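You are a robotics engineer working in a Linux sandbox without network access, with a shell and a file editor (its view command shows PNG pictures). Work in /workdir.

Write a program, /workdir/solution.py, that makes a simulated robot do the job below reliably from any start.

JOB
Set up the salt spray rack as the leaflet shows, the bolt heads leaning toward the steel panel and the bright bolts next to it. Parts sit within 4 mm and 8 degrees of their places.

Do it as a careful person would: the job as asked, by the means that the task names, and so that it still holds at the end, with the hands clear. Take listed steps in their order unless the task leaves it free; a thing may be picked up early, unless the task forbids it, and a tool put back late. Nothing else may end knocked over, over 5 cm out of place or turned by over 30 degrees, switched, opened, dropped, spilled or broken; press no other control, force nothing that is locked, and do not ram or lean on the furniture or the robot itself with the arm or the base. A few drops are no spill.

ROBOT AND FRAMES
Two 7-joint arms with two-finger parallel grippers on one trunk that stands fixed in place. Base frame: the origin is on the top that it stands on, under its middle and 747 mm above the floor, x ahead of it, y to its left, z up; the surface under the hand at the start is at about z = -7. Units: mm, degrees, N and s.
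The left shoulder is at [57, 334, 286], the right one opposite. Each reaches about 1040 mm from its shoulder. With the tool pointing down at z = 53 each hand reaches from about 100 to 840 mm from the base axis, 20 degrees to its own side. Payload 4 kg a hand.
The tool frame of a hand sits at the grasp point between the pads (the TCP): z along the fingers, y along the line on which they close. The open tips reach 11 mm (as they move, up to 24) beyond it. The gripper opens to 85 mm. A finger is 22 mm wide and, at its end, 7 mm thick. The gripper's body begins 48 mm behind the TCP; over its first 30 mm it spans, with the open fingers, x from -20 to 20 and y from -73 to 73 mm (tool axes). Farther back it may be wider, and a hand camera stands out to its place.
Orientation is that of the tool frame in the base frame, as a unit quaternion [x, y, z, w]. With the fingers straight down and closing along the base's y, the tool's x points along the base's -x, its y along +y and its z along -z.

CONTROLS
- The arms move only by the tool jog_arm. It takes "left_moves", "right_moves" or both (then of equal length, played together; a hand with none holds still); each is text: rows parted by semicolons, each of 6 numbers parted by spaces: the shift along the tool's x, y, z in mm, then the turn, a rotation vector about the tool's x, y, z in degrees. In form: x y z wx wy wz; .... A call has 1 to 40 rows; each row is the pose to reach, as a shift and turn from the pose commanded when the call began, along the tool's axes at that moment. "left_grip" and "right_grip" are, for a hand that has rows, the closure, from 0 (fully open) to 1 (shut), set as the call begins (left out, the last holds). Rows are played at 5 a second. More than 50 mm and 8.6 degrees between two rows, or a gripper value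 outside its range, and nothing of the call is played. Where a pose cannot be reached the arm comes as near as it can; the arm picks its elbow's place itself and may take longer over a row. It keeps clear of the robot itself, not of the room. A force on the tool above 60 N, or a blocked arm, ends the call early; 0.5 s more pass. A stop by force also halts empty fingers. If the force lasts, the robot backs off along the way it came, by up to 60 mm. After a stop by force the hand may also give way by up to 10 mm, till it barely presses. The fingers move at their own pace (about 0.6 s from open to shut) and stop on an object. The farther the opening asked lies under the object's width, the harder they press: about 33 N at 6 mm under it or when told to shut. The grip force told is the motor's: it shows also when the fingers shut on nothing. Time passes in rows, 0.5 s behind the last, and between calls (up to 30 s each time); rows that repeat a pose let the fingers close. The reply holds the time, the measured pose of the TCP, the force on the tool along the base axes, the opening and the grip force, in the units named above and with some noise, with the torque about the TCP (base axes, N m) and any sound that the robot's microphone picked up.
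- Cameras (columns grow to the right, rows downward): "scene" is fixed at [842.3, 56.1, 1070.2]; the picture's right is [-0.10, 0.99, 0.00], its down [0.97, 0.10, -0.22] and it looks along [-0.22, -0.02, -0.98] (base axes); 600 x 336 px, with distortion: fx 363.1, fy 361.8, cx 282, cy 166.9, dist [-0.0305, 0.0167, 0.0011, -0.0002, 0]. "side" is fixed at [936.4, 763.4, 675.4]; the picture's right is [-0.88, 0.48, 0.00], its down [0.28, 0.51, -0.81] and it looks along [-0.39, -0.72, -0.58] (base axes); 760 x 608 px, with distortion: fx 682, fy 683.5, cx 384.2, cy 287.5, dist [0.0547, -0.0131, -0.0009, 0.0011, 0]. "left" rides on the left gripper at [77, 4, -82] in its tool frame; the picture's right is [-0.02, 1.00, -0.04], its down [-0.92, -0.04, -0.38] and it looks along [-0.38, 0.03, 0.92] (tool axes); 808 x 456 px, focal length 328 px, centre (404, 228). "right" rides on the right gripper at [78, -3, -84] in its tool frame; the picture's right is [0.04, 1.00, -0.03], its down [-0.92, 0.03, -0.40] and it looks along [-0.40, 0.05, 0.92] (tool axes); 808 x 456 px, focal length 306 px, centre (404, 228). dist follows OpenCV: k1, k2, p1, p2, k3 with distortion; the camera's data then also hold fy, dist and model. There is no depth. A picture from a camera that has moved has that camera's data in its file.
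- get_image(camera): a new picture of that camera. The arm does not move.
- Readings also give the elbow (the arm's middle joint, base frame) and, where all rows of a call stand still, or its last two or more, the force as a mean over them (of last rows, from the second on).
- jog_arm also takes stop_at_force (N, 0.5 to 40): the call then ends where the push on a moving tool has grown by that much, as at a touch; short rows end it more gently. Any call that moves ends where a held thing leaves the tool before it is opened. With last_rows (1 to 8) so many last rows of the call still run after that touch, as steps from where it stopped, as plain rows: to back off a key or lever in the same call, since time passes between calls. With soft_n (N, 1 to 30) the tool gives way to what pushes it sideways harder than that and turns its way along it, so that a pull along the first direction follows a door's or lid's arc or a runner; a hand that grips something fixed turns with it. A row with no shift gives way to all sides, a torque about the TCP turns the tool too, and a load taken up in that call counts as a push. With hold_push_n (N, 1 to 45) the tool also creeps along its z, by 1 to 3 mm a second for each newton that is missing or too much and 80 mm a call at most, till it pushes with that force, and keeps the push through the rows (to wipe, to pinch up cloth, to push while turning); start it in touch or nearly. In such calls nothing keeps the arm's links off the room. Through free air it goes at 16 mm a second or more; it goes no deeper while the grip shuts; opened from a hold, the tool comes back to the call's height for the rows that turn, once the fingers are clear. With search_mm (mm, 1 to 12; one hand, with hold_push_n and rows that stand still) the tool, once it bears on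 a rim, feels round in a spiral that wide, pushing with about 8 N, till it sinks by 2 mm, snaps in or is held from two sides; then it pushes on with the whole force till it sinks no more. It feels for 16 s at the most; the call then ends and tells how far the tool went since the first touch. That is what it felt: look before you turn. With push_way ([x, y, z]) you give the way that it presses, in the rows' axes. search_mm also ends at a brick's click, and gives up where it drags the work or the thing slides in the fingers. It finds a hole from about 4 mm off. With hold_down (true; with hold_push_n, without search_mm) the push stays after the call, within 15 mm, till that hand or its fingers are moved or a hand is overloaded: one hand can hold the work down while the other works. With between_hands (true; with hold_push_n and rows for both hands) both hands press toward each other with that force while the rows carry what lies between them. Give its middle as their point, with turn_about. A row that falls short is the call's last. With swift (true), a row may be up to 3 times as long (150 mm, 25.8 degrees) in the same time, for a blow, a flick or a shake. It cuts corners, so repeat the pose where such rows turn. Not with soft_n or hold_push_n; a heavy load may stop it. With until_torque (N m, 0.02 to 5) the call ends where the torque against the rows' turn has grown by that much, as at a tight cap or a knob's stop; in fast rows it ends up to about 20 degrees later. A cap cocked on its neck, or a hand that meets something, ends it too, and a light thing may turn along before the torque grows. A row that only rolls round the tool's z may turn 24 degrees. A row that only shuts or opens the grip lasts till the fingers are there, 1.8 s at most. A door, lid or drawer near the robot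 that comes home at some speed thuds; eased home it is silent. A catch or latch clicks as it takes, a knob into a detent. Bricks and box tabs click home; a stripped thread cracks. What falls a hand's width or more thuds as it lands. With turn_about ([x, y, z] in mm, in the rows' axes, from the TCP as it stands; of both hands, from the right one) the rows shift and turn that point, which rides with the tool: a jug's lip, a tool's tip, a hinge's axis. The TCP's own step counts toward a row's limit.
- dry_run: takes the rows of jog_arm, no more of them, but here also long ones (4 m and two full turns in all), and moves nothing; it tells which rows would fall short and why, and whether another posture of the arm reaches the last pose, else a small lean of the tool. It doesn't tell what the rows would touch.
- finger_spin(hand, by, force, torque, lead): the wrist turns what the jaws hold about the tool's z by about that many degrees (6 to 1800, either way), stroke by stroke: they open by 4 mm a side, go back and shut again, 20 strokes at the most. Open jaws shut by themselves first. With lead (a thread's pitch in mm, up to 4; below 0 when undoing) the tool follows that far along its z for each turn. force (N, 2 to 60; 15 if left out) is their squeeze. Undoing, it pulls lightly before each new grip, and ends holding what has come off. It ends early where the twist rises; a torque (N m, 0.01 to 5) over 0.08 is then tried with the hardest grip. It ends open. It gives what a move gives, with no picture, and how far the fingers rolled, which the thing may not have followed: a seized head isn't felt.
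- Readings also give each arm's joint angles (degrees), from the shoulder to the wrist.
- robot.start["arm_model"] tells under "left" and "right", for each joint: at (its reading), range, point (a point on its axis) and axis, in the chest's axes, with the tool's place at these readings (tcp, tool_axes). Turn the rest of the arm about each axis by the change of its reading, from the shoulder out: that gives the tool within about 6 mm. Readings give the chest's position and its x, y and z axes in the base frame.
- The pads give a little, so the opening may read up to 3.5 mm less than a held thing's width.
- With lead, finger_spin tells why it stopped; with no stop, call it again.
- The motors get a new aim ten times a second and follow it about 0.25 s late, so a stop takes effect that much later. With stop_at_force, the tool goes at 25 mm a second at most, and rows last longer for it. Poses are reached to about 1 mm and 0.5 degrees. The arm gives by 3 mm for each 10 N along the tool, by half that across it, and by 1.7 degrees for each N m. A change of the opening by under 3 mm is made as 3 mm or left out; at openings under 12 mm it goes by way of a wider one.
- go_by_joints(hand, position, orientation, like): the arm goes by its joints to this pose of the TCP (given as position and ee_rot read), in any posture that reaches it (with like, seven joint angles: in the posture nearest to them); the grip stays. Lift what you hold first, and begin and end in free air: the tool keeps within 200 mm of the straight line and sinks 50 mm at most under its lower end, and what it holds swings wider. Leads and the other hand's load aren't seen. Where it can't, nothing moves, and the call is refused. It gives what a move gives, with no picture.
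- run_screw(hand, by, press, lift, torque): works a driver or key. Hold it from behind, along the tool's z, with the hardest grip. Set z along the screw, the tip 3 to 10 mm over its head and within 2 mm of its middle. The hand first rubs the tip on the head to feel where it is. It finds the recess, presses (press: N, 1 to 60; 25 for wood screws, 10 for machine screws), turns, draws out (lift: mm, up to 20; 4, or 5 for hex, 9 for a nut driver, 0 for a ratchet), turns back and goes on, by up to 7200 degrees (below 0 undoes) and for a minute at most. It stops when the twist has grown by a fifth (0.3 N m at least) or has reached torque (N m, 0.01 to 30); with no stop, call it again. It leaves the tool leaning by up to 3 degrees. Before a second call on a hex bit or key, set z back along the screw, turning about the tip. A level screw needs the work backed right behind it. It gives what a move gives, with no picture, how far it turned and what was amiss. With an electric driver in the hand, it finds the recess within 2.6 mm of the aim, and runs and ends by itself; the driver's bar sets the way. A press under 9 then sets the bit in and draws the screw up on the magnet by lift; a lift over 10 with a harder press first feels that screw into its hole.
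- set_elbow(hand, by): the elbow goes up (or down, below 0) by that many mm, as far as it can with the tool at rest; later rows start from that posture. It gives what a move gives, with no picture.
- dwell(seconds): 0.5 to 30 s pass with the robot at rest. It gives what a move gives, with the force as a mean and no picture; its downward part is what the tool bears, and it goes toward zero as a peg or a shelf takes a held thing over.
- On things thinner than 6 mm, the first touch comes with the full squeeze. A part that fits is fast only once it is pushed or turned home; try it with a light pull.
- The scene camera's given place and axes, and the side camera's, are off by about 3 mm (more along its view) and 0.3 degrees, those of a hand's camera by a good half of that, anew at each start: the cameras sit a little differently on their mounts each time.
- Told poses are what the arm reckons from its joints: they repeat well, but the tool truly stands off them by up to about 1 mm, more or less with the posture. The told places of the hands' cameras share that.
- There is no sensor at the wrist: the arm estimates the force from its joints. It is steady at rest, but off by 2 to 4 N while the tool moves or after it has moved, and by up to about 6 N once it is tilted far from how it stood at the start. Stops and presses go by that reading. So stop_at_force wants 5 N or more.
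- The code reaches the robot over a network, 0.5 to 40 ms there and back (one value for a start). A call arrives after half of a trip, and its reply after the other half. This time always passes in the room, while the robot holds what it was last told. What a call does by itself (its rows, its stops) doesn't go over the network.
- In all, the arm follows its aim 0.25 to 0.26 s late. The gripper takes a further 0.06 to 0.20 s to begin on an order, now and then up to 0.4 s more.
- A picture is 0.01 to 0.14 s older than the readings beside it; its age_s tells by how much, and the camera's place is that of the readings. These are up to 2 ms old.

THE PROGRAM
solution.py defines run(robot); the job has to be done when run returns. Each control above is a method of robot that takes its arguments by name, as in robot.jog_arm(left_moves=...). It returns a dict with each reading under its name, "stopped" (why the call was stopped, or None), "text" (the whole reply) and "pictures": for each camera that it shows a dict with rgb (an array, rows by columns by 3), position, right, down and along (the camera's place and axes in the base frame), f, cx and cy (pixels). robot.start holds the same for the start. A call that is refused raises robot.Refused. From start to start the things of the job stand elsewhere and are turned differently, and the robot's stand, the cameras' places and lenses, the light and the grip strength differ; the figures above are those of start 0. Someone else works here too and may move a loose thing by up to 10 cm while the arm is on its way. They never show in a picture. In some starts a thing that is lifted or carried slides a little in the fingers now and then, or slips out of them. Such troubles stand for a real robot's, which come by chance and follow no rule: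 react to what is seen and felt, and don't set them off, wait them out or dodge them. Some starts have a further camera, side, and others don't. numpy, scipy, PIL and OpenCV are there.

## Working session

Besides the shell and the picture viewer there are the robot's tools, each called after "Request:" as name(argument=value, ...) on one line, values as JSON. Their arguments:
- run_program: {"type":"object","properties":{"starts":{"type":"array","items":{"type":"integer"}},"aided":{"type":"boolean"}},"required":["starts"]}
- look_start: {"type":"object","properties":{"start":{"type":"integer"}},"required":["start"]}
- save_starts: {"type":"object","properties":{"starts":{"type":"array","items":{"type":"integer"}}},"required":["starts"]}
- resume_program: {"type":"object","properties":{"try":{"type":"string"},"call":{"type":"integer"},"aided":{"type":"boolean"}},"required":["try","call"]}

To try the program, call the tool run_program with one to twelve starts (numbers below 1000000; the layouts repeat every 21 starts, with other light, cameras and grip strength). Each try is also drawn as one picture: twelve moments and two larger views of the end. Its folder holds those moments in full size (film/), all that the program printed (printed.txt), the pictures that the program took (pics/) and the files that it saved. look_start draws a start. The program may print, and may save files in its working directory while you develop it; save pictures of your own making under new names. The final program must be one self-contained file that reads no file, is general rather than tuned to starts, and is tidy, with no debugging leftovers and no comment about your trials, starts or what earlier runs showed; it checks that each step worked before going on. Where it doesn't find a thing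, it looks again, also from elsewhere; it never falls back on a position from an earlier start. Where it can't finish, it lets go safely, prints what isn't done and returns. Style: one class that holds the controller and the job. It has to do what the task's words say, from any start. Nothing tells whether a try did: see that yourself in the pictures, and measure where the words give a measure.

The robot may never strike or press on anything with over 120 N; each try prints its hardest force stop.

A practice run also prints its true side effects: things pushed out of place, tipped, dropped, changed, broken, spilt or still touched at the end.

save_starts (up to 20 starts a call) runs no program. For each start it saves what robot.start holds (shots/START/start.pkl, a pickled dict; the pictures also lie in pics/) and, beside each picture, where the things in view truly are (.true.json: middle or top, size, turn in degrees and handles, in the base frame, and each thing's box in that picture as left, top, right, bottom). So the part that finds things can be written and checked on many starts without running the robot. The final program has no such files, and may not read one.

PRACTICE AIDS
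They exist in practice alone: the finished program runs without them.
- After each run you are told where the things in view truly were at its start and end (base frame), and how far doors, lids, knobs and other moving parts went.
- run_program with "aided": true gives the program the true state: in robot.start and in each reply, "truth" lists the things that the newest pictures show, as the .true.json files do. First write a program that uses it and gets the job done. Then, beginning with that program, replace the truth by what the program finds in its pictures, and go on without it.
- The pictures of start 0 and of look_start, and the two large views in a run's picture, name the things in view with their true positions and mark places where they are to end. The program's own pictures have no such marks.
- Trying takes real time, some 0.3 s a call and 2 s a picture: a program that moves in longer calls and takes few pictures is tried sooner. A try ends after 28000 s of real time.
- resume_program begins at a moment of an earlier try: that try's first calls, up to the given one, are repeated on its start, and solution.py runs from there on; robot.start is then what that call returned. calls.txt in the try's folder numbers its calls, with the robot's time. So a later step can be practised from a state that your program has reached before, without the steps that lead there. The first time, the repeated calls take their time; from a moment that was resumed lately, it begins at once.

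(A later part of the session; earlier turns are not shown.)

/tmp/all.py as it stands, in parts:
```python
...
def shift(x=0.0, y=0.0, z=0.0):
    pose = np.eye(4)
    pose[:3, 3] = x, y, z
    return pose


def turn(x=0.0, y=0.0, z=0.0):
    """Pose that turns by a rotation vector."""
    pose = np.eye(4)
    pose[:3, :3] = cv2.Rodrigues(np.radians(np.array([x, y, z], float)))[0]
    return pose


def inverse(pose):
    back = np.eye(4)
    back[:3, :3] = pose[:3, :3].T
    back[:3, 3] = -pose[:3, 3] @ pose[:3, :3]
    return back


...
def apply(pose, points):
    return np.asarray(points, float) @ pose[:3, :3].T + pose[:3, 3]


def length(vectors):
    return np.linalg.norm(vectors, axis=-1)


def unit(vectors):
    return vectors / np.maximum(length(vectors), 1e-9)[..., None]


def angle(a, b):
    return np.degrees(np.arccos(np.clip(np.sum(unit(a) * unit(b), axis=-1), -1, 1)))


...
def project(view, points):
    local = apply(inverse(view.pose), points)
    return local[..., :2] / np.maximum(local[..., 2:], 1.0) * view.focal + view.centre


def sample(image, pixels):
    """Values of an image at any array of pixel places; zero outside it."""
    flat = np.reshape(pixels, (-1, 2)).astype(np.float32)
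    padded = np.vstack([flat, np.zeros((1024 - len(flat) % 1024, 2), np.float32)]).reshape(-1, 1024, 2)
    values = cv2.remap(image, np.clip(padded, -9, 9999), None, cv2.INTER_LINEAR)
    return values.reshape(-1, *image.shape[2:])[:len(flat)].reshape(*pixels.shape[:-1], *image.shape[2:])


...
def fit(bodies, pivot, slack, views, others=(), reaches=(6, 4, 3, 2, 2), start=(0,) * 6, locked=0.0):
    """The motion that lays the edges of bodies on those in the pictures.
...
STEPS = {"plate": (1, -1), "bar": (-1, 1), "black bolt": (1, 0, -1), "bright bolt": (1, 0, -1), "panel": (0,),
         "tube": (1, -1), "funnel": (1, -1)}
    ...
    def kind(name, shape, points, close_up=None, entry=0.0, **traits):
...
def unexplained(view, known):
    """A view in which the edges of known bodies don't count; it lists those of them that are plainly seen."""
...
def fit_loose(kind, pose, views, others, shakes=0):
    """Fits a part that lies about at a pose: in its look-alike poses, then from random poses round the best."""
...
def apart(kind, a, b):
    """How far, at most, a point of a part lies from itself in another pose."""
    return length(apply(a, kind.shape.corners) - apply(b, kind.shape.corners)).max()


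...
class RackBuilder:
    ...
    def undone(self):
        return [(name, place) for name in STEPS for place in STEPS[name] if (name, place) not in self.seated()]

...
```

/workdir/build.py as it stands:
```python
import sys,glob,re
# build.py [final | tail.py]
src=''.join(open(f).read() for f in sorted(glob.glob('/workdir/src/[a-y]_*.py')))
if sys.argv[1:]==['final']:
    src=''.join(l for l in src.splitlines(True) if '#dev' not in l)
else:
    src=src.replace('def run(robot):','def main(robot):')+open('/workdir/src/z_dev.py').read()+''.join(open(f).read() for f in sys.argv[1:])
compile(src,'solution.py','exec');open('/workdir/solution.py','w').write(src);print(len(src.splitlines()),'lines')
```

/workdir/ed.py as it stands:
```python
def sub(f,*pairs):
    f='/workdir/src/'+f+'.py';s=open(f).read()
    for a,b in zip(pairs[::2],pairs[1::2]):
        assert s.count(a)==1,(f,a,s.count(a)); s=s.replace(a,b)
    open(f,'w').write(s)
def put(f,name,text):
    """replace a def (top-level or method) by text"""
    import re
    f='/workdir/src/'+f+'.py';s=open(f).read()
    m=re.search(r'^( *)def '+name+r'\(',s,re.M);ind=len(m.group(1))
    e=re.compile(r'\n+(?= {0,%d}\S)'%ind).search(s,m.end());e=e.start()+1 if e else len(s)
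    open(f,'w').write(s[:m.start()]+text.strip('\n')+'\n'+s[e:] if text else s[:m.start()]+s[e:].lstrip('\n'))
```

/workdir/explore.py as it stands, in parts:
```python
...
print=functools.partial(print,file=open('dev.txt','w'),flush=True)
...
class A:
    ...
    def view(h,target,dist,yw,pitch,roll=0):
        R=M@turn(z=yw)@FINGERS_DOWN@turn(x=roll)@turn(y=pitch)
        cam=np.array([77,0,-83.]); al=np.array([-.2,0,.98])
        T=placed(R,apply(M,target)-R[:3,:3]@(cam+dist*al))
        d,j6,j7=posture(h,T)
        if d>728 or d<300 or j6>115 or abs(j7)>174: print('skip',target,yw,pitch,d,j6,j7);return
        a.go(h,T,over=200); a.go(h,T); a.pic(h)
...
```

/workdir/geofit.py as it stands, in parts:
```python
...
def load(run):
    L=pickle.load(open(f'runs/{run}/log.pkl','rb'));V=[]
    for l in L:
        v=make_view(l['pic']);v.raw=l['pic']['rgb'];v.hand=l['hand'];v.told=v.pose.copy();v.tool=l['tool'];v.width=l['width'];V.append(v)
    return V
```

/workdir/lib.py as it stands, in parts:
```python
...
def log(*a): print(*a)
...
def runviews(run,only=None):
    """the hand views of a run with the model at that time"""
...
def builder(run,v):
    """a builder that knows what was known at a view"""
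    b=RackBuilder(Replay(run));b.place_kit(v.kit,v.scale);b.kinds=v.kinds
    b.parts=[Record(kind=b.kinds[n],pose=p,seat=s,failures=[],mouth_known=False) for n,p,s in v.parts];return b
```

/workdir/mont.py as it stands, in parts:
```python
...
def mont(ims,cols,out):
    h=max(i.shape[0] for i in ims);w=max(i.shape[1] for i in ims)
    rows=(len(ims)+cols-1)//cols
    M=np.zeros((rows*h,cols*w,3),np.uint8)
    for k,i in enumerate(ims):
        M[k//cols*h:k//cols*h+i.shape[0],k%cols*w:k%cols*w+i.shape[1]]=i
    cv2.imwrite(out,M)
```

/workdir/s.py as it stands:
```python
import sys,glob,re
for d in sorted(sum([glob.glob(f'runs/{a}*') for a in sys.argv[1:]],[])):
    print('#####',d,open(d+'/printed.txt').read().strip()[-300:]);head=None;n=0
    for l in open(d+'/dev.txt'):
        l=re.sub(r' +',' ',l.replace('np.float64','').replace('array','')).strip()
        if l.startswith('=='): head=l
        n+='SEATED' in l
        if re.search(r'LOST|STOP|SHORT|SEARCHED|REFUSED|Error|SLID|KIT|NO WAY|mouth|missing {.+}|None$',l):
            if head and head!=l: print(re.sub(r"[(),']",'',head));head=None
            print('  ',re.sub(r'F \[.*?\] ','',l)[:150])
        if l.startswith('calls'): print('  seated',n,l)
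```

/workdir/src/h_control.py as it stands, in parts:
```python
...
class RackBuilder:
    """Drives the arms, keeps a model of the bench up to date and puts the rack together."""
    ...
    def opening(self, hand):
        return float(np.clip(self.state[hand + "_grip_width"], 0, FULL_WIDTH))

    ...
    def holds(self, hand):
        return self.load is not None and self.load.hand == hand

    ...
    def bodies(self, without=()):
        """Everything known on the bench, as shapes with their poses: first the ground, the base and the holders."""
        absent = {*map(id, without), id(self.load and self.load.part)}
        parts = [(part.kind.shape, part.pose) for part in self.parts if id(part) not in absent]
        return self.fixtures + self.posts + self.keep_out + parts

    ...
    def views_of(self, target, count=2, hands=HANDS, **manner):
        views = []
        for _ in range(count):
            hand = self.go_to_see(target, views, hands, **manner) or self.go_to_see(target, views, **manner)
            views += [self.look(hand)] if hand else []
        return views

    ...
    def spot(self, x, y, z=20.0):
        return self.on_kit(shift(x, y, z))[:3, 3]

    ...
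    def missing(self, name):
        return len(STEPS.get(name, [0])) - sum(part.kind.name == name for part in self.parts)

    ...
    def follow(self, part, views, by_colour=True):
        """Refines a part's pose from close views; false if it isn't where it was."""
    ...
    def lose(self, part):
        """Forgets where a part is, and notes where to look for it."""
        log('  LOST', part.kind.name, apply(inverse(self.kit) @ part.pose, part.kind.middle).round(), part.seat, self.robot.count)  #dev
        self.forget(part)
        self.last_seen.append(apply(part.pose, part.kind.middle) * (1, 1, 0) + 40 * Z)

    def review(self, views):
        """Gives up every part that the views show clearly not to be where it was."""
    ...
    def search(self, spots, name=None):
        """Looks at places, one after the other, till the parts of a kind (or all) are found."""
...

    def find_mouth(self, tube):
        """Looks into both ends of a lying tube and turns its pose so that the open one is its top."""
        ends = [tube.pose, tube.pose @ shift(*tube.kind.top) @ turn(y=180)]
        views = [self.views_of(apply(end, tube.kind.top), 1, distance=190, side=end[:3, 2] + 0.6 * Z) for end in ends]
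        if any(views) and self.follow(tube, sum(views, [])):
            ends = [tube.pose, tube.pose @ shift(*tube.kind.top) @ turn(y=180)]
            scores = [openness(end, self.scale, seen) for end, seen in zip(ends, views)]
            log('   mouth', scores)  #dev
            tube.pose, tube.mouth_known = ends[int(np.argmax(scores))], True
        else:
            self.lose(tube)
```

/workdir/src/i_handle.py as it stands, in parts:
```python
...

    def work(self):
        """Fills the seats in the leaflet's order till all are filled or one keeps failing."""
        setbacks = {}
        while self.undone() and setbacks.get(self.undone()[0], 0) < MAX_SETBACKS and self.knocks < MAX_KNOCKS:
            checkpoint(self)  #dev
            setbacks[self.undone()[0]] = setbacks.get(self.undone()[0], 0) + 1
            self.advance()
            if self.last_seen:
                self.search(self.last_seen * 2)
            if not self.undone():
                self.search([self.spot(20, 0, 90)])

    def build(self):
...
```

Request:
run_program(starts=[10,13,31,34], aided=true)

```text
start 10: the program ran to its end; ended at 300 s after 140 calls; force stops 0; side effects: none; picture: runs/012_start10/film.png
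truly, at the start (base frame, mm): notched side plate middle [434.0, -133.0, 51.0], turned 93.0 degrees; sloping specimen bar middle [655.0, -9.0, 9.0], turned 93.0 degrees; bright specimen bolt middle [519.0, 317.0, 31.0], turned -53.0 degrees; bright specimen bolt middle [507.0, 416.0, 31.0], turned 168.0 degrees; bright specimen bolt middle [600.0, -171.0, 31.0], turned 101.0 degrees; fog measuring tube middle [540.0, -143.0, 54.0], turned -117.0 degrees; fog funnel middle [420.0, -286.0, 57.0], turned -28.0 degrees; notched side plate middle [415.0, 276.0, 51.0], turned 93.0 degrees; sloping specimen bar middle [581.0, 188.0, 22.0], turned 93.0 degrees; black specimen bolt middle [582.0, -226.0, 34.0], turned -31.0 degrees; black specimen bolt middle [606.0, 409.0, 31.0], turned 110.0 degrees; black specimen bolt middle [566.0, -317.0, 31.0], turned 130.0 degrees; fog measuring tube middle [273.0, 379.0, 13.0], turned -88.0 degrees; fog funnel middle [421.0, 455.0, 57.0], turned -14.0 degrees; steel reference panel middle [511.0, 271.0, 48.0], turned 93.0 degrees; spray rack base middle [447.0, 72.0, 26.0], turned 93.0 degrees
truly, at the end (base frame, mm): notched side plate middle [434.0, -133.0, 51.0], turned 93.0 degrees; sloping specimen bar middle [655.0, -9.0, 9.0], turned 93.0 degrees; bright specimen bolt middle [519.0, 317.0, 31.0], turned -53.0 degrees; bright specimen bolt middle [507.0, 416.0, 31.0], turned 168.0 degrees; bright specimen bolt middle [600.0, -171.0, 31.0], turned 101.0 degrees; fog measuring tube middle [324.0, -250.0, 13.0], turned -178.0 degrees; fog funnel middle [420.0, -286.0, 57.0], turned -28.0 degrees; notched side plate middle [415.0, 276.0, 51.0], turned 93.0 degrees; sloping specimen bar middle [581.0, 188.0, 22.0], turned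 93.0 degrees; black specimen bolt middle [582.0, -226.0, 34.0], turned -31.0 degrees; black specimen bolt middle [606.0, 409.0, 31.0], turned 110.0 degrees; black specimen bolt middle [566.0, -317.0, 31.0], turned 130.0 degrees; fog measuring tube middle [222.0, 448.0, 13.0], turned 99.0 degrees; fog funnel middle [421.0, 455.0, 57.0], turned -14.0 degrees; steel reference panel middle [511.0, 271.0, 48.0], turned 93.0 degrees; salt spray rack leaflet middle [186.0, -18.0, 131.0], turned 94.0 degrees

start 13: the program ran to its end; ended at 207 s after 99 calls; force stops 0; side effects: none; picture: runs/012_start13/film.png
truly, at the start (base frame, mm): notched side plate middle [605.0, -217.0, 44.0], turned 135.0 degrees; sloping specimen bar middle [656.0, -15.0, 12.0], turned -58.0 degrees; bright specimen bolt middle [783.0, -236.0, 24.0], turned -19.0 degrees; bright specimen bolt middle [329.0, 223.0, 24.0], turned 158.0 degrees; bright specimen bolt middle [373.0, 277.0, 24.0], turned -87.0 degrees; fog measuring tube middle [700.0, -204.0, 47.0], turned 145.0 degrees; fog funnel middle [654.0, -387.0, 42.0], turned 112.0 degrees; notched side plate middle [316.0, 74.0, 44.0], turned 135.0 degrees; sloping specimen bar middle [489.0, 113.0, 16.0], turned 134.0 degrees; black specimen bolt middle [778.0, -187.0, 27.0], turned -7.0 degrees; black specimen bolt middle [790.0, -135.0, 24.0], turned 75.0 degrees; black specimen bolt middle [397.0, 283.0, 24.0], turned 134.0 degrees; fog measuring tube middle [256.0, 370.0, 6.0], turned 46.0 degrees; fog funnel middle [132.0, 90.0, 20.0], turned -5.0 degrees; steel reference panel middle [391.0, 135.0, 41.0], turned 135.0 degrees; salt spray rack leaflet middle [292.0, -244.0, 124.0], turned 128.0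 degrees
truly, at the end (base frame, mm): notched side plate middle [605.0, -217.0, 44.0], turned 135.0 degrees; sloping specimen bar middle [656.0, -15.0, 12.0], turned -58.0 degrees; bright specimen bolt middle [783.0, -236.0, 24.0], turned -19.0 degrees; bright specimen bolt middle [329.0, 223.0, 24.0], turned 158.0 degrees; bright specimen bolt middle [373.0, 277.0, 24.0], turned -87.0 degrees; fog measuring tube middle [241.0, 107.0, 14.0], turned 90.0 degrees; fog funnel middle [654.0, -387.0, 42.0], turned 112.0 degrees; notched side plate middle [316.0, 74.0, 44.0], turned 135.0 degrees; sloping specimen bar middle [489.0, 113.0, 16.0], turned 134.0 degrees; black specimen bolt middle [778.0, -187.0, 27.0], turned -7.0 degrees; black specimen bolt middle [790.0, -135.0, 24.0], turned 75.0 degrees; black specimen bolt middle [397.0, 283.0, 24.0], turned 134.0 degrees; fog measuring tube middle [256.0, 370.0, 6.0], turned 46.0 degrees; fog funnel middle [132.0, 90.0, 20.0], turned -5.0 degrees; steel reference panel middle [391.0, 135.0, 41.0], turned 135.0 degrees; spray rack base middle [477.0, -55.0, 19.0], turned 135.0 degrees

start 31: the program ran to its end; ended at 176 s after 84 calls; force stops 0; side effects: none; picture: runs/012_start31/film.png
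truly, at the start (base frame, mm): notched side plate middle [434.0, -133.0, 51.0], turned 93.0 degrees; sloping specimen bar middle [655.0, -9.0, 9.0], turned 93.0 degrees; bright specimen bolt middle [519.0, 317.0, 31.0], turned -53.0 degrees; bright specimen bolt middle [507.0, 416.0, 31.0], turned 168.0 degrees; bright specimen bolt middle [600.0, -171.0, 31.0], turned 101.0 degrees; fog measuring tube middle [540.0, -143.0, 54.0], turned -117.0 degrees; fog funnel middle [420.0, -286.0, 57.0], turned -28.0 degrees; notched side plate middle [415.0, 276.0, 51.0], turned 93.0 degrees; sloping specimen bar middle [581.0, 188.0, 22.0], turned 93.0 degrees; black specimen bolt middle [582.0, -226.0, 34.0], turned -31.0 degrees; black specimen bolt middle [606.0, 409.0, 31.0], turned 110.0 degrees; black specimen bolt middle [566.0, -317.0, 31.0], turned 130.0 degrees; fog measuring tube middle [273.0, 379.0, 13.0], turned -88.0 degrees; fog funnel middle [421.0, 455.0, 57.0], turned -14.0 degrees; steel reference panel middle [511.0, 271.0, 48.0], turned 93.0 degrees; spray rack base middle [447.0, 72.0, 26.0], turned 93.0 degrees
truly, at the end (base frame, mm): notched side plate middle [434.0, -133.0, 51.0], turned 93.0 degrees; sloping specimen bar middle [655.0, -9.0, 9.0], turned 93.0 degrees; bright specimen bolt middle [519.0, 317.0, 31.0], turned -53.0 degrees; bright specimen bolt middle [507.0, 416.0, 31.0], turned 168.0 degrees; bright specimen bolt middle [600.0, -171.0, 31.0], turned 101.0 degrees; fog measuring tube middle [587.0, -16.0, 20.0], turned -171.0 degrees; fog funnel middle [420.0, -286.0, 57.0], turned -28.0 degrees; notched side plate middle [415.0, 276.0, 51.0], turned 93.0 degrees; sloping specimen bar middle [581.0, 188.0, 22.0], turned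 93.0 degrees; black specimen bolt middle [582.0, -226.0, 34.0], turned -31.0 degrees; black specimen bolt middle [606.0, 409.0, 31.0], turned 110.0 degrees; black specimen bolt middle [566.0, -317.0, 31.0], turned 130.0 degrees; fog measuring tube middle [273.0, 379.0, 13.0], turned -88.0 degrees; fog funnel middle [421.0, 455.0, 57.0], turned -14.0 degrees; steel reference panel middle [511.0, 271.0, 48.0], turned 93.0 degrees; salt spray kit board middle [496.0, 75.0, 14.0], turned 93.0 degrees

start 34: the program ran to its end; ended at 259 s after 122 calls; force stops 0; side effects: none; picture: runs/012_start34/film.png
truly, at the start (base frame, mm): notched side plate middle [605.0, -217.0, 44.0], turned 135.0 degrees; sloping specimen bar middle [656.0, -15.0, 12.0], turned -58.0 degrees; bright specimen bolt middle [783.0, -236.0, 24.0], turned -19.0 degrees; bright specimen bolt middle [329.0, 223.0, 24.0], turned 158.0 degrees; bright specimen bolt middle [373.0, 277.0, 24.0], turned -87.0 degrees; fog measuring tube middle [700.0, -204.0, 47.0], turned 145.0 degrees; fog funnel middle [654.0, -387.0, 42.0], turned 112.0 degrees; notched side plate middle [316.0, 74.0, 44.0], turned 135.0 degrees; sloping specimen bar middle [489.0, 113.0, 16.0], turned 134.0 degrees; black specimen bolt middle [778.0, -187.0, 27.0], turned -7.0 degrees; black specimen bolt middle [790.0, -135.0, 24.0], turned 75.0 degrees; black specimen bolt middle [397.0, 283.0, 24.0], turned 134.0 degrees; fog measuring tube middle [256.0, 370.0, 6.0], turned 46.0 degrees; fog funnel middle [132.0, 90.0, 20.0], turned -5.0 degrees; steel reference panel middle [391.0, 135.0, 41.0], turned 135.0 degrees; salt spray rack leaflet middle [292.0, -244.0, 124.0], turned 128.0 degrees
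truly, at the end (base frame, mm): notched side plate middle [605.0, -217.0, 44.0], turned 135.0 degrees; sloping specimen bar middle [656.0, -15.0, 12.0], turned -58.0 degrees; bright specimen bolt middle [783.0, -236.0, 24.0], turned -19.0 degrees; bright specimen bolt middle [329.0, 223.0, 24.0], turned 158.0 degrees; bright specimen bolt middle [373.0, 277.0, 24.0], turned -87.0 degrees; fog measuring tube middle [241.0, 102.0, 14.0], turned -90.0 degrees; fog funnel middle [654.0, -387.0, 42.0], turned 112.0 degrees; notched side plate middle [316.0, 74.0, 44.0], turned 135.0 degrees; sloping specimen bar middle [489.0, 113.0, 16.0], turned 134.0 degrees; black specimen bolt middle [778.0, -187.0, 27.0], turned -7.0 degrees; black specimen bolt middle [790.0, -135.0, 24.0], turned 75.0 degrees; black specimen bolt middle [397.0, 283.0, 24.0], turned 134.0 degrees; fog measuring tube middle [256.0, 370.0, 6.0], turned 46.0 degrees; fog funnel middle [132.0, 90.0, 20.0], turned -5.0 degrees; steel reference panel middle [391.0, 135.0, 41.0], turned 135.0 degrees; spray rack base middle [477.0, -55.0, 19.0], turned 135.0 degrees
```

```bash
cd /workdir && python3 s.py 012 | cut -c1-170; grep -h -E "TRUTH|gone" runs/012*/dev.txt | cut -c1-200; grep -c SAMPLE runs/012*/dev.txt
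```

```text
##### runs/012_start10 
   KIT MOVED [-1.73 -2.15 0.12 -0.03 0. -0.06]
   LOST tube [-131. -312. 7.] None 140
  seated 0 calls 140 real 359.16 in robot 300.475
##### runs/012_start13 
   LOST tube [-38. 277. 14.] None 99
  seated 0 calls 99 real 253.585 in robot 206.677
##### runs/012_start31 
   KIT MOVED [ 1.87 1.28 -0.27 0.1 -0.08 0.06]
   KIT MOVED [-1.54 -2.04 -0.3 -0. 0.05 -0.08]
   #84 r n20 d [-41.2 3.1 -35.5] miss [-10.2 23.9 3.2 17.8 -6.4 99.5] w 18.8 j6 62/56 j7 -67/-83 sw -20 sp 595 STOP stopped in row 6 (right hand): the he
   LOST tube [147. -93. 83.] None 84
  seated 0 calls 84 real 213.055 in robot 169.379
##### runs/012_start34 
   grip [-1.53 -0.11 -1.63 -0.17 -0.07 -0.35] 0.562 [100] SLID
  seated 0 calls 122 real 316.416 in robot 258.736
TRUTH found [1.   0.03 0.02] [272.54 379.29  11.94] [([540.0, -143.0, 54.0], -117.0, 0), ([222.0, 448.0, 13.0], 99.0, 90)]
TRUTH 0 [-1.   -0.05  0.  ] [375.26 348.48  20.41] [([376.0, 349.0, 20.0], -88.0, 90), ([222.0, 448.0, 13.0], 99.0, 90)]
TRUTH 1 [ 0.04 -1.    0.  ] [584.66  -6.46  20.07] [([585.0, -7.0, 20.0], 2.0, 90), ([222.0, 448.0, 13.0], 99.0, 90)]
gone
TRUTH found [-0.73  0.69 -0.  ] [254.07 370.39   1.41] [([700.0, -204.0, 47.0], 145.0, 0), ([256.0, 370.0, 6.0], 46.0, 90)]
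TRUTH 0 [-0.71 -0.7   0.  ] [242.77  98.48  12.52] [([243.0, 99.0, 13.0], 135.0, 90), ([256.0, 370.0, 6.0], 46.0, 90)]
gone
TRUTH found [1.   0.03 0.01] [272.68 379.29  12.65] [([540.0, -143.0, 54.0], -117.0, 0), ([273.0, 379.0, 13.0], -88.0, 90)]
TRUTH 0 [ 0.03 -1.   -0.  ] [587.13 -16.96  20.17] [([591.0, -16.0, 20.0], -178.0, 90), ([273.0, 379.0, 13.0], -88.0, 90)]
gone
TRUTH found [-0.72  0.69 -0.  ] [255.33 370.51   3.02] [([700.0, -204.0, 47.0], 145.0, 0), ([256.0, 370.0, 6.0], 46.0, 90)]
TRUTH 0 [-0.71 -0.71  0.  ] [242.7   98.06  13.03] [([243.0, 98.0, 13.0], 136.0, 90), ([256.0, 370.0, 6.0], 46.0, 90)]
TRUTH 1 [ 1.   -0.01  0.  ] [241.68 102.01  12.69] [([241.0, 102.0, 14.0], -90.0, 90), ([256.0, 370.0, 6.0], 46.0, 90)]
runs/012_start10/dev.txt:18
runs/012_start13/dev.txt:12
runs/012_start31/dev.txt:12
runs/012_start34/dev.txt:18
```

```bash
cd /workdir && cat > t23.py <<'EOF'
from lib import *
import re
S=[]
for run in sorted(glob.glob('runs/012*')):
    L=[l.split()[1:] for l in open(run+'/dev.txt') if l.startswith('SAMPLE')];run=run[5:];V=runviews(run,[int(l[2]) for l in L])
    for tag in sorted({l[0] for l in L}):
        G=[(l[1],v) for l,v in zip(L,V) if l[0]==tag];vs=[v for _,v in G];b=builder(run,vs[0])
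        t=min([p for p in b.parts if p.kind.name=='tube' and abs(p.pose[2,2])<.7],key=lambda p:length(p.pose[:3,3]-vs[2].pose[:3,3]))
        known=b.bodies([t]);f=fit_loose(t.kind,t.pose,[unexplained(v,known) for v in vs],known,10);print(run,tag,round(f.match,2),round(f.quality,2),round(apart(t.kind,t.pose,f.pose)))
        if f.match<.45: continue
        for lab,v in G:
            e=f.pose if lab=='open' else f.pose@shift(*t.kind.top)@turn(y=180)
            e=fit([(t.kind.shape,e)],shift(*apply(e,t.kind.top)),(1,1,.3,.3,.3,.5),[v],known,(4,3,2)).pose
            S.append((run,tag,lab,v.number,v.raw,v.pose,v.focal,v.centre,e,v.scale))
pickle.dump(S,open('mouths.pkl','wb'))
EOF
python3 t23.py; cat > t24.py <<'EOF'
from lib import *
S=pickle.load(open('mouths.pkl','rb'));ims=[]
for run,tag,lab,n,raw,pose,f,c,e,s in sorted(S,key=lambda s:(s[1]=='found',s[2])):
    v=Record(raw=raw,rgb=raw,pose=pose,focal=f,centre=c);top=apply(e,Z*99.6*s);u=project(v,top);d=unit(project(v,top+e[:3,2])-u);k=f/length(top-pose[:3,3])/3.6
    M=np.array([[-d[1]*k,-d[0]*k,0],[d[0]*k,-d[1]*k,0]]);M[:,2]=u-M[:,:2]@(80,75)
    im=cv2.warpAffine(np.ascontiguousarray(raw[...,::-1]),M,(160,170),flags=cv2.INTER_CUBIC|cv2.WARP_INVERSE_MAP)
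    cv2.putText(im,f'{run[-2:]} {tag[0]} {lab[0]} {n} {angle(pose[:3,3]-top,e[:3,2]):.0f}',(3,12),0,.45,(0,0,255),1);ims.append(im)
mont(ims,9,'v/a.png')
EOF
python3 t24.py
```

```text
012_start10 0 0.7 0.68 3
012_start10 1 0.77 0.73 1
012_start10 found 0.18 0.15 2
012_start13 0 0.74 0.71 3
012_start13 found 0.73 0.72 4
012_start31 0 0.79 0.76 5
012_start31 found 0.69 0.67 3
012_start34 0 0.79 0.75 1
012_start34 1 0.82 0.8 3
012_start34 found 0.77 0.75 4
```

View /workdir/v/a.png

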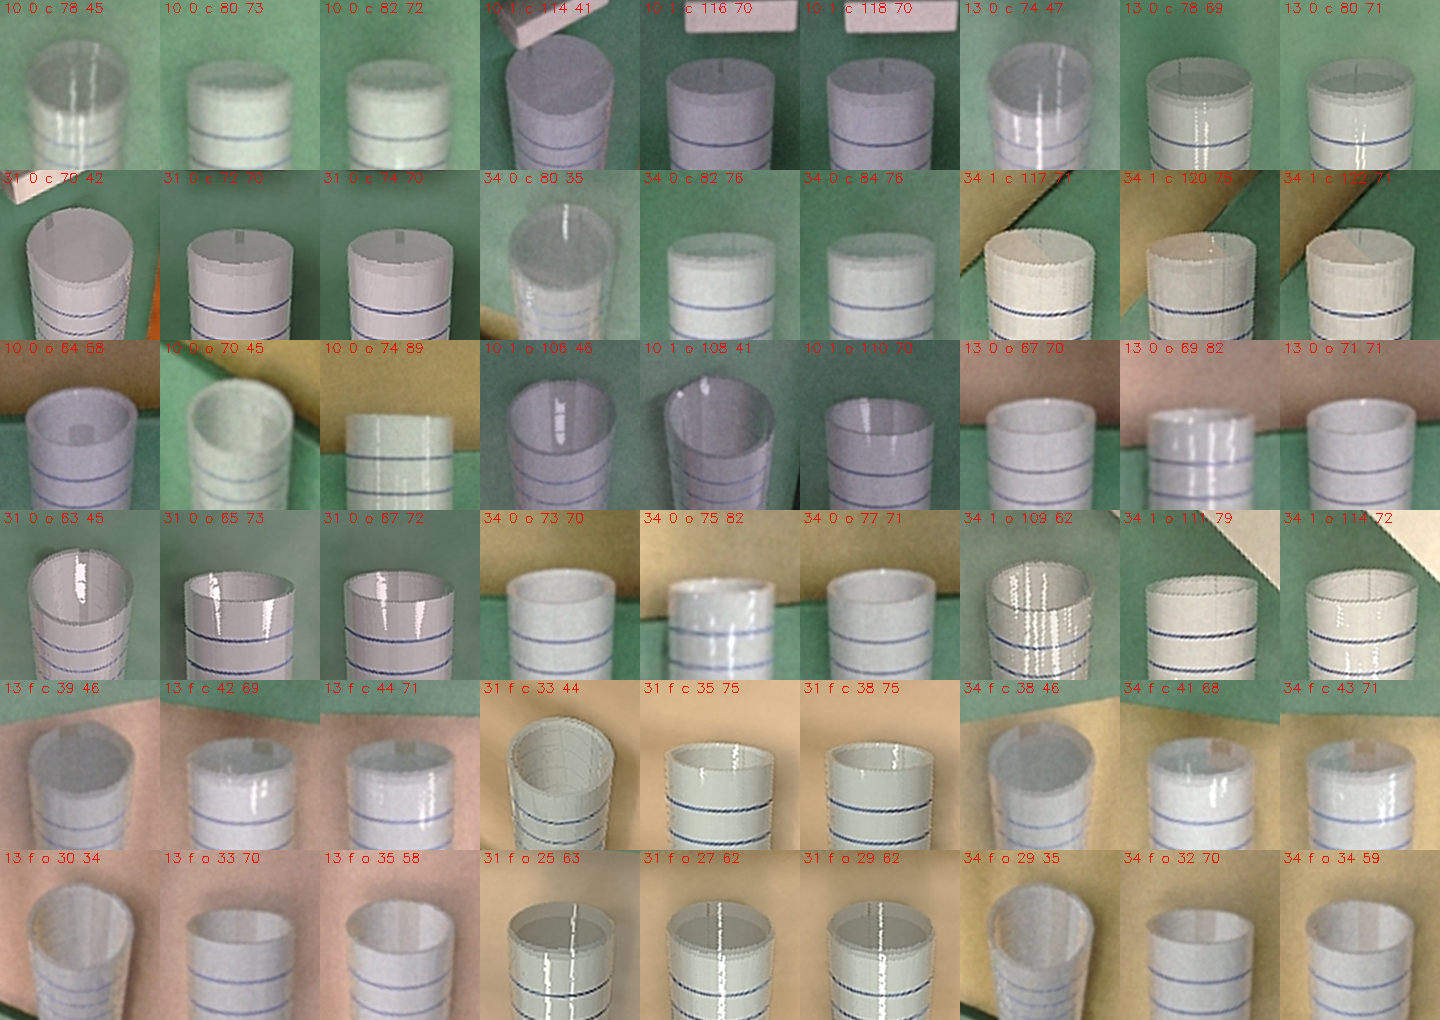

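```bash
cd /workdir && cat > t25.py <<'EOF'
from lib import *
S=pickle.load(open('mouths.pkl','rb'));ims=[];R=[]
for run,tag,lab,n,raw,pose,f,c,e,s in S:
    if run.endswith('31') and tag=='found': lab={'open':'closed','closed':'open'}[lab]
    v=Record(raw=raw,rgb=cv2.GaussianBlur(raw.astype(np.float32),(0,0),.8),pose=pose,focal=f,centre=c);top=apply(e,Z*99.6*s);a=angle(pose[:3,3]-top,e[:3,2])
    if a>77: continue
    eye=apply(inverse(e),pose[:3,3]);face=e@shift(z=99.6*s)@turn(z=np.degrees(np.arctan2(eye[1],eye[0])))
    g=np.arange(-18,18.1,.5);P=np.stack(np.meshgrid(g,g,[0],indexing='ij'),-1)[:,:,0]
    im=sample(v.rgb,project(v,apply(face,P*s)));T=np.log(im+4)
    def at(x,y): return np.log(sample(v.rgb,project(v,apply(face,np.stack([x,y,0*x],-1)*s)))+4)
    y,t=np.meshgrid(np.linspace(-12,12,25),np.linspace(-1,.6,13),indexing='ij');x=t*np.sqrt(12.6**2-y**2);I=at(x,y)
    prof=np.median(I,1);A=np.mean(length(prof-np.median(prof,0)).clip(0,.2));B=np.median(length(I[:,:2].mean(1)-I[:,-5:].mean(1))[4:-4])
    ch=lambda q:q-q.mean(-1,keepdims=True)
    th=np.radians(np.linspace(130,230,21));arc=lambda r:at(r*np.cos(th),r*np.sin(th))
    wall=np.median(at(*np.meshgrid(np.linspace(20,30,5),np.linspace(-8,8,9))).reshape(-1,3),0);k=1/np.cos(np.radians(a))
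    ground=np.median(at(-15-3*k+0*th,10*np.sin(th)),0);d=ch(ground-wall);C=np.median(ch(arc(12.5)-wall)@d)/(d@d)
    th=np.radians(np.r_[70:111:5,250:291:5]);D=np.mean(length(arc(14.2)-arc(12.6)))
    R.append((lab,run[-2:],tag[0],n,round(a),np.array([A,B,C,D])*100,cv2.resize(np.clip((T-T[24:48,24:48].mean((0,1)))*400+128,0,255)[...,::-1].astype(np.uint8),None,fx=1.6,fy=1.6)))
R.sort(key=lambda r:(r[0],r[4]))
for r in R: print(r[0][0],*r[1:5],r[5].round())
mont([r[-1] for r in R],12,'v/a.png')
EOF
python3 t25.py | paste - - 
```

```text
c 34 0 80 35 [ 6. 13. 29.  8.]	c 10 1 114 41 [ 4.  3. 17.  9.]
c 31 0 70 42 [5. 2. 3. 8.]	c 10 0 78 45 [ 7. 11. 23.  7.]
c 13 f 39 46 [ 4. 11. 54. 15.]	c 34 f 38 46 [ 5. 16. 53. 13.]
c 13 0 74 47 [ 6. 10. 21.  9.]	c 31 f 27 62 [ 4. 13. 32. 13.]
c 31 f 29 62 [ 3. 13. 32. 13.]	c 31 f 25 63 [ 6. 15. 46. 13.]
c 34 f 41 68 [ 8.  7. 17.  9.]	c 13 0 78 69 [ 4. 10. 27. 13.]
c 13 f 42 69 [ 7.  7. 23.  8.]	c 10 1 116 70 [ 6.  4. 30. 18.]
c 10 1 118 70 [ 5.  4. 26. 19.]	c 31 0 72 70 [ 6.  4. 33. 21.]
c 31 0 74 70 [ 6.  4. 31. 21.]	c 13 0 80 71 [ 3. 15. 40.  4.]
c 13 f 44 71 [ 7.  9. 34. 16.]	c 34 1 117 71 [ 5.  8. 20. 27.]
c 34 1 122 71 [ 5. 12. 19. 30.]	c 34 f 43 71 [ 8.  9. 56. 13.]
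c 10 0 82 72 [ 3. 10. 37.  6.]	c 10 0 80 73 [ 3.  9. 49.  9.]
c 34 1 120 75 [ 7. 14. 39. 28.]	c 34 0 82 76 [ 6.  3. 42.  9.]
c 34 0 84 76 [ 5.  3. 42. 10.]	o 13 f 30 34 [11.  5. 27. 19.]
o 34 f 29 35 [12.  4. 22. 18.]	o 10 1 108 41 [12.  6.  7. 22.]
o 31 f 33 44 [11.  6. 15. 15.]	o 10 0 70 45 [11.  5.  6. 20.]
o 31 0 63 45 [13.  5.  1. 21.]	o 10 1 106 46 [13.  8.  5. 20.]
o 10 0 64 58 [10. 11. 10. 13.]	o 13 f 35 58 [11.  3. 32. 18.]
o 34 f 34 59 [11.  3. 21. 17.]	o 34 1 109 62 [14. 11. 14. 22.]
o 10 1 110 70 [12. 18. 17. 24.]	o 13 0 67 70 [10.  3. 15.  9.]
o 13 f 33 70 [10.  7. 34. 19.]	o 34 0 73 70 [10.  4. 11.  9.]
o 34 f 32 70 [11.  7. 29. 18.]	o 13 0 71 71 [10.  4. 17. 10.]
o 34 0 77 71 [10.  5. 13. 11.]	o 31 0 67 72 [12. 14. 18. 22.]
o 34 1 114 72 [ 9. 14.  8. 23.]	o 31 0 65 73 [13. 13. 21. 21.]
o 31 f 35 75 [10.  9. 31. 14.]	o 31 f 38 75 [10.  9. 29. 14.]
```

View /workdir/v/a.png

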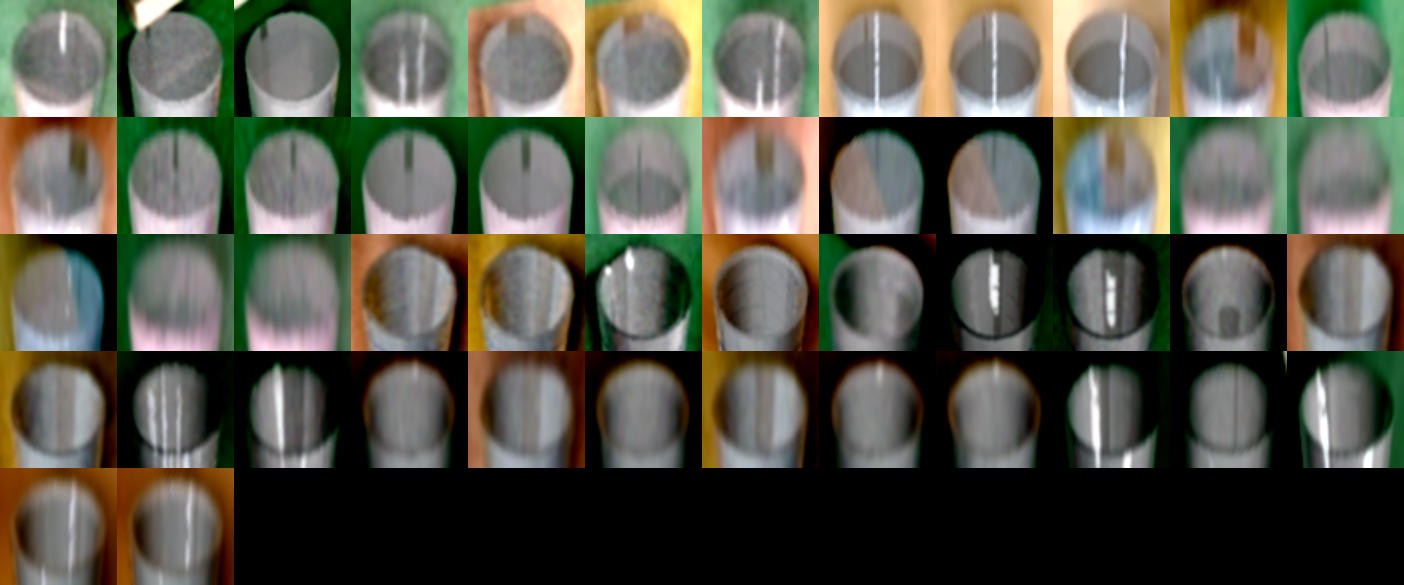

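```bash
cd /workdir && cat > e.py <<'EOF'
from ed import *
put('f_detect','openness','''
def openness(pose, scale, view):
    """Positive if a tube's top darkens toward its sides like the inside of a wall; a closed end is even."""
    x, y, _ = apply(inverse(pose), view.pose[:3, 3])
    face = pose @ turn(z=np.degrees(np.arctan2(y, x)))
    chords = np.array([[(share * np.sqrt(12.6 ** 2 - side ** 2), side, 99.6) for share in np.linspace(-0.8, 0.6, 11)]
                       for side in range(-12, 13)])
    light = np.median(np.log(sample(view.rgb, project(view, apply(face, scale * chords))) + 4).mean(axis=2), axis=1)
    return np.median(light[6:-6]) - np.mean([light[:3], light[-3:]]) - 0.07
''')
EOF
python3 e.py; cat > t25.py <<'EOF'
from lib import *
S=pickle.load(open('mouths.pkl','rb'));R={'open':[],'closed':[]}
for run,tag,lab,n,raw,pose,f,c,e,s in S:
    if run.endswith('31') and tag=='found': lab={'open':'closed','closed':'open'}[lab]
    v=Record(raw=raw,rgb=cv2.GaussianBlur(raw.astype(np.float32),(0,0),.8),pose=pose,focal=f,centre=c);top=apply(e,Z*99.6*s);a=angle(pose[:3,3]-top,e[:3,2])
    R[lab].append((round(a),round(100*openness(e,s,v))))
for k in R: print(k,sorted(R[k]))
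EOF
python3 t25.py
```

```text
open [(34, 1), (35, -1), (41, 6), (44, 10), (45, 13), (45, 17), (46, 14), (58, 3), (58, 17), (59, 3), (62, 17), (70, 3), (70, 4), (70, 7), (70, 14), (70, 15), (71, 14), (71, 14), (72, 7), (72, 15), (73, 7), (75, 8), (75, 9), (79, 16), (82, 6), (82, 7), (89, 2)]
closed [(35, -3), (41, -2), (42, -1), (45, 2), (46, -8), (46, -6), (47, -2), (62, -7), (62, -7), (63, -9), (68, -8), (69, -6), (69, -5), (70, -6), (70, -6), (70, -5), (70, -4), (71, -7), (71, -7), (71, -5), (71, -4), (71, -3), (72, -4), (73, -3), (75, -3), (76, -4), (76, -3)]
```

```bash
cd /workdir && cat > e.py <<'EOF'
from ed import *
sub('f_detect','return np.median(light[6:-6]) - np.mean([light[:3], light[-3:]]) - 0.07','return np.minimum(np.abs(light - np.median(light)), 0.1).mean() - 0.04',
"Positive if a tube's top darkens toward its sides like the inside of a wall; a closed end is even.","Positive if a tube's top is shaded from side to side like the inside of a wall; a closed end is even.")
EOF
python3 e.py; sed -i 's/100\*openness/1000*openness/' t25.py; python3 t25.py
```

```text
open [(34, 18), (35, 22), (41, 23), (44, 18), (45, 23), (45, 29), (46, 30), (58, 15), (58, 16), (59, 16), (62, 32), (70, 13), (70, 14), (70, 16), (70, 16), (70, 23), (71, 12), (71, 17), (72, 9), (72, 25), (73, 27), (75, 12), (75, 13), (79, 10), (82, 28), (82, 29), (89, -5)]
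closed [(35, -12), (41, -20), (42, -14), (45, -2), (46, -20), (46, -14), (47, -9), (62, -24), (62, -22), (63, -14), (68, -16), (69, -21), (69, -8), (70, -11), (70, -10), (70, -8), (70, -7), (71, -26), (71, -25), (71, -24), (71, -19), (71, 1), (72, -26), (73, -23), (75, -21), (76, -11), (76, -7)]
```

```bash
cd /workdir && cat > e.py <<'EOF'
from ed import *
put('h_control','find_mouth','''
    def find_mouth(self, tube):
        """Looks into both ends of a lying tube and turns its pose so that the open one is its top."""
        flips = np.eye(4), shift(*tube.kind.top) @ turn(y=180)
        views = [self.views_of(apply(end, tube.kind.top), 1, distance=170, side=end[:3, 2] + 0.3 * Z)
                 for end in (tube.pose @ flip for flip in flips)]
        if any(views) and self.follow(tube, sum(views, [])):
            scores = [sum(openness(tube.pose @ flip, self.scale, view) for view in seen)
                      for flip, seen in zip(flips, views)]
            log('   mouth', np.round(scores, 3))  #dev
            tube.pose, tube.mouth_known = tube.pose @ flips[np.argmax(scores)], True
        else:
            self.lose(tube)
''')
sub('i_handle','''            if not self.undone():
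                self.search([self.spot(20, 0, 90)])
''','''            if not self.undone():
                self.inspect()
''','''    def work(self):''','''    def inspect(self):
        """Looks over the finished rack from the panel's side and from behind."""
        sides = [sign * self.kit[:3, 0] + 2 * Z for sign in (1, -1)]
        self.review([view for side in sides for view in self.views_of(self.spot(20, 0, 90), 1, side=side)])
        self.search(self.last_seen)

    def work(self):''')
EOF
python3 e.py; cat > x_drop.py <<'EOF'

_jog = RackBuilder.jog; _rng = []; _plan = {}
CHANCE = {'plate': .5, 'bar': .5, 'black bolt': .3, 'bright bolt': .3, 'tube': .35, 'funnel': .5, 'panel': 0}
WORD = {'plate': 'side plate', 'bar': 'specimen bar', 'black bolt': 'black', 'bright bolt': 'bright', 'tube': 'measuring tube', 'funnel': 'funnel', 'panel': 'reference panel'}
def jog(self, hand, goals, **options):
    if not _rng: _rng.append(np.random.default_rng(int(self.robot.start['pictures']['scene']['f'] * 1000)))
    rng = _rng[0]
    if self.holds(hand) and len(goals) > 9 and 'stop_at_force' not in options and self.undone()[0] not in _plan:
        name = self.load.part.kind.name; _plan[self.undone()[0]] = rng.random() < CHANCE[name]
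        if _plan[self.undone()[0]]:
            k = int(rng.integers(1, len(goals) - 3)); w = self.opening(hand); log('  DROPTEST', name, k, len(goals))
            if not _jog(self, hand, goals[:k]): return False
            _jog(self, hand, goals[k:k + 2], **{hand + '_grip': 1 - (w + 12) / 85})
            _jog(self, hand, [goals[k + 1]] * 2, **{hand + '_grip': min(1 - (w - 10) / 85, 1)})
            self.state['stopped'] = 'dropped'; return False
    return _jog(self, hand, goals, **options)
RackBuilder.jog = jog
_find = RackBuilder.find_parts
def find_parts(self, views):
    if self.parts:
        for name in STEPS:
            if self.missing(name):
                T = {tuple(x['centre']): x for t in self.robot.tape[-6:] if t[2] for x in t[2].get('truth', []) if WORD[name] in x['name'] and 'centre' in x}
                for c, x in T.items():
                    if all(length(apply(p.pose, p.kind.middle) - c) > 8 for p in self.parts if p.kind.name == name): log('   TRUE', name, apply(inverse(self.kit), c).round(), 'tilt', x['tilt'], 'yaw', x['yaw'])
    return _find(self, views)
RackBuilder.find_parts = find_parts
EOF
sed -i 's/LOST|STOP|/LOST|DROPTEST|TRUE|confirm|STOP|/' s.py; python3 build.py x_drop.py
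```

```text
1854 lines
```

Request:
run_program(starts=[3,26,17], aided=true)

```text
start 3: the program ran to its end; ended at 706 s after 426 calls; force stops 0; side effects: none; picture: runs/013_start3/film.png
truly, at the start (base frame, mm): notched side plate middle [456.0, -118.0, 48.0], turned 92.0 degrees; sloping specimen bar middle [628.0, -16.0, 20.0], turned -85.0 degrees; bright specimen bolt middle [582.0, -256.0, 29.0], turned -7.0 degrees; bright specimen bolt middle [607.0, 403.0, 29.0], turned 11.0 degrees; bright specimen bolt middle [569.0, -160.0, 29.0], turned -175.0 degrees; fog measuring tube middle [534.0, -173.0, 51.0], turned 78.0 degrees; fog funnel middle [415.0, -241.0, 54.0], turned -90.0 degrees; notched side plate middle [444.0, 292.0, 48.0], turned 92.0 degrees; sloping specimen bar middle [598.0, 208.0, 18.0], turned -79.0 degrees; black specimen bolt middle [585.0, 356.0, 32.0], turned -67.0 degrees; black specimen bolt middle [667.0, 388.0, 21.0], turned -129.0 degrees; black specimen bolt middle [602.0, -214.0, 32.0], turned 123.0 degrees; fog measuring tube middle [375.0, 464.0, 51.0], turned 168.0 degrees; fog funnel middle [441.0, 522.0, 47.0], turned -170.0 degrees; steel reference panel middle [541.0, 285.0, 46.0], turned 92.0 degrees; salt spray rack leaflet middle [198.0, 45.0, 129.0], turned 103.0 degrees
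truly, at the end (base frame, mm): notched side plate middle [458.0, 6.0, 49.0], turned 92.0 degrees; sloping specimen bar middle [484.0, 88.0, 83.0], turned 92.0 degrees; bright specimen bolt middle [482.0, 42.0, 72.0], turned 92.0 degrees; bright specimen bolt middle [479.0, 134.0, 72.0], turned 92.0 degrees; bright specimen bolt middle [480.0, 88.0, 72.0], turned 92.0 degrees; fog measuring tube middle [459.0, -34.0, 55.0], turned -121.0 degrees; fog funnel middle [459.0, -34.0, 138.0], turned -76.0 degrees; notched side plate middle [453.0, 168.0, 49.0], turned 92.0 degrees; sloping specimen bar middle [427.0, 86.0, 83.0], turned 92.0 degrees; black specimen bolt middle [423.0, 132.0, 72.0], turned 35.0 degrees; black specimen bolt middle [425.0, 40.0, 72.0], turned -30.0 degrees; black specimen bolt middle [424.0, 86.0, 72.0], turned 149.0 degrees; fog measuring tube middle [452.0, 208.0, 55.0], turned 26.0 degrees; fog funnel middle [452.0, 208.0, 138.0], turned 127.0 degrees; steel reference panel middle [529.0, 90.0, 63.0], turned 92.0 degrees; orange cloth middle [274.0, 651.0, 13.0], its own corners [[182.0, 568.0, 16.0], [226.0, 660.0, -1.0], [365.0, 685.0, -3.0], [245.0, 609.0, 38.0]], 23% lying open

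start 26: the program ran to its end; ended at 1245 s after 609 calls; force stops 0; side effects: none; picture: runs/013_start26/film.png
truly, at the start (base frame, mm): notched side plate middle [605.0, -234.0, 44.0], turned 136.0 degrees; sloping specimen bar middle [649.0, -53.0, 15.0], turned 136.0 degrees; bright specimen bolt middle [277.0, 207.0, 24.0], turned -57.0 degrees; bright specimen bolt middle [775.0, -201.0, 27.0], turned -17.0 degrees; bright specimen bolt middle [390.0, 252.0, 24.0], turned 150.0 degrees; fog measuring tube middle [735.0, -214.0, 47.0], turned 178.0 degrees; fog funnel middle [696.0, -284.0, 49.0], turned 47.0 degrees; notched side plate middle [311.0, 49.0, 44.0], turned 136.0 degrees; sloping specimen bar middle [492.0, 99.0, 15.0], turned 136.0 degrees; black specimen bolt middle [743.0, -135.0, 24.0], turned -76.0 degrees; black specimen bolt middle [804.0, -229.0, 27.0], turned -25.0 degrees; black specimen bolt middle [290.0, 332.0, 17.0], turned -163.0 degrees; fog measuring tube middle [145.0, 200.0, 39.0], turned -136.0 degrees; fog funnel middle [223.0, 141.0, 53.0], turned -100.0 degrees; steel reference panel middle [385.0, 111.0, 41.0], turned 136.0 degrees; salt spray rack leaflet middle [315.0, -282.0, 124.0], turned 131.0 degrees
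truly, at the end (base frame, mm): notched side plate middle [520.0, -145.0, 45.0], turned 136.0 degrees; sloping specimen bar middle [481.0, -68.0, 78.0], turned 136.0 degrees; bright specimen bolt middle [446.0, -39.0, 67.0], turned -170.0 degrees; bright specimen bolt middle [479.0, -71.0, 67.0], turned 62.0 degrees; bright specimen bolt middle [511.0, -102.0, 67.0], turned -166.0 degrees; fog measuring tube middle [735.0, -214.0, 47.0], turned 178.0 degrees; fog funnel middle [621.0, -264.0, 35.0], turned 91.0 degrees; notched side plate middle [404.0, -33.0, 45.0], turned 136.0 degrees; sloping specimen bar middle [441.0, -109.0, 78.0], turned 136.0 degrees; black specimen bolt middle [472.0, -143.0, 67.0], turned 133.0 degrees; black specimen bolt middle [406.0, -79.0, 67.0], turned 12.0 degrees; black specimen bolt middle [439.0, -111.0, 67.0], turned -167.0 degrees; fog measuring tube middle [145.0, 200.0, 39.0], turned -136.0 degrees; fog funnel middle [223.0, 142.0, 53.0], turned -100.0 degrees; steel reference panel middle [392.0, 83.0, 18.0], turned -133.0 degrees; salt spray rack leaflet middle [315.0, -282.0, 124.0], turned 131.0 degrees
Not in the rack: panel, tube, tube, funnel, funnel

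start 17: the program ran to its end; ended at 809 s after 479 calls; force stops 0; side effects: none; picture: runs/013_start17/film.png
truly, at the start (base frame, mm): notched side plate middle [437.0, -140.0, 43.0], turned 91.0 degrees; sloping specimen bar middle [598.0, -41.0, 14.0], turned 91.0 degrees; bright specimen bolt middle [584.0, -279.0, 26.0], turned 148.0 degrees; bright specimen bolt middle [583.0, -239.0, 26.0], turned -117.0 degrees; bright specimen bolt middle [598.0, 399.0, 23.0], turned 64.0 degrees; fog measuring tube middle [549.0, -159.0, 46.0], turned -12.0 degrees; fog funnel middle [387.0, -305.0, 49.0], turned 159.0 degrees; notched side plate middle [428.0, 273.0, 43.0], turned 91.0 degrees; sloping specimen bar middle [600.0, 173.0, 14.0], turned 99.0 degrees; black specimen bolt middle [618.0, -212.0, 23.0], turned -157.0 degrees; black specimen bolt middle [637.0, 325.0, 23.0], turned 4.0 degrees; black specimen bolt middle [617.0, 472.0, 23.0], turned -104.0 degrees; fog measuring tube middle [492.0, 522.0, 38.0], turned 14.0 degrees; fog funnel middle [369.0, 461.0, 49.0], turned -132.0 degrees; steel reference panel middle [526.0, 265.0, 40.0], turned 91.0 degrees; spray rack base middle [456.0, 67.0, 18.0], turned 91.0 degrees
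truly, at the end (base frame, mm): notched side plate middle [438.0, -15.0, 44.0], turned 91.0 degrees; sloping specimen bar middle [408.0, 66.0, 78.0], turned 91.0 degrees; bright specimen bolt middle [463.0, 20.0, 67.0], turned -146.0 degrees; bright specimen bolt middle [462.0, 67.0, 67.0], turned -30.0 degrees; bright specimen bolt middle [461.0, 113.0, 67.0], turned 148.0 degrees; fog measuring tube middle [440.0, -56.0, 50.0], turned 0.0 degrees; fog funnel middle [435.0, 188.0, 133.0], turned 158.0 degrees; notched side plate middle [435.0, 148.0, 44.0], turned 91.0 degrees; sloping specimen bar middle [465.0, 67.0, 78.0], turned 91.0 degrees; black specimen bolt middle [405.0, 66.0, 67.0], turned -147.0 degrees; black specimen bolt middle [404.0, 112.0, 67.0], turned 33.0 degrees; black specimen bolt middle [406.0, 20.0, 67.0], turned -32.0 degrees; fog measuring tube middle [435.0, 189.0, 50.0], turned 5.0 degrees; fog funnel middle [440.0, -56.0, 133.0], turned -19.0 degrees; steel reference panel middle [512.0, 68.0, 58.0], turned 91.0 degrees; orange cloth middle [262.0, 633.0, 7.0], its own corners [[170.0, 551.0, 11.0], [214.0, 642.0, -7.0], [354.0, 666.0, -9.0], [234.0, 591.0, 32.0]], 23% lying open
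```

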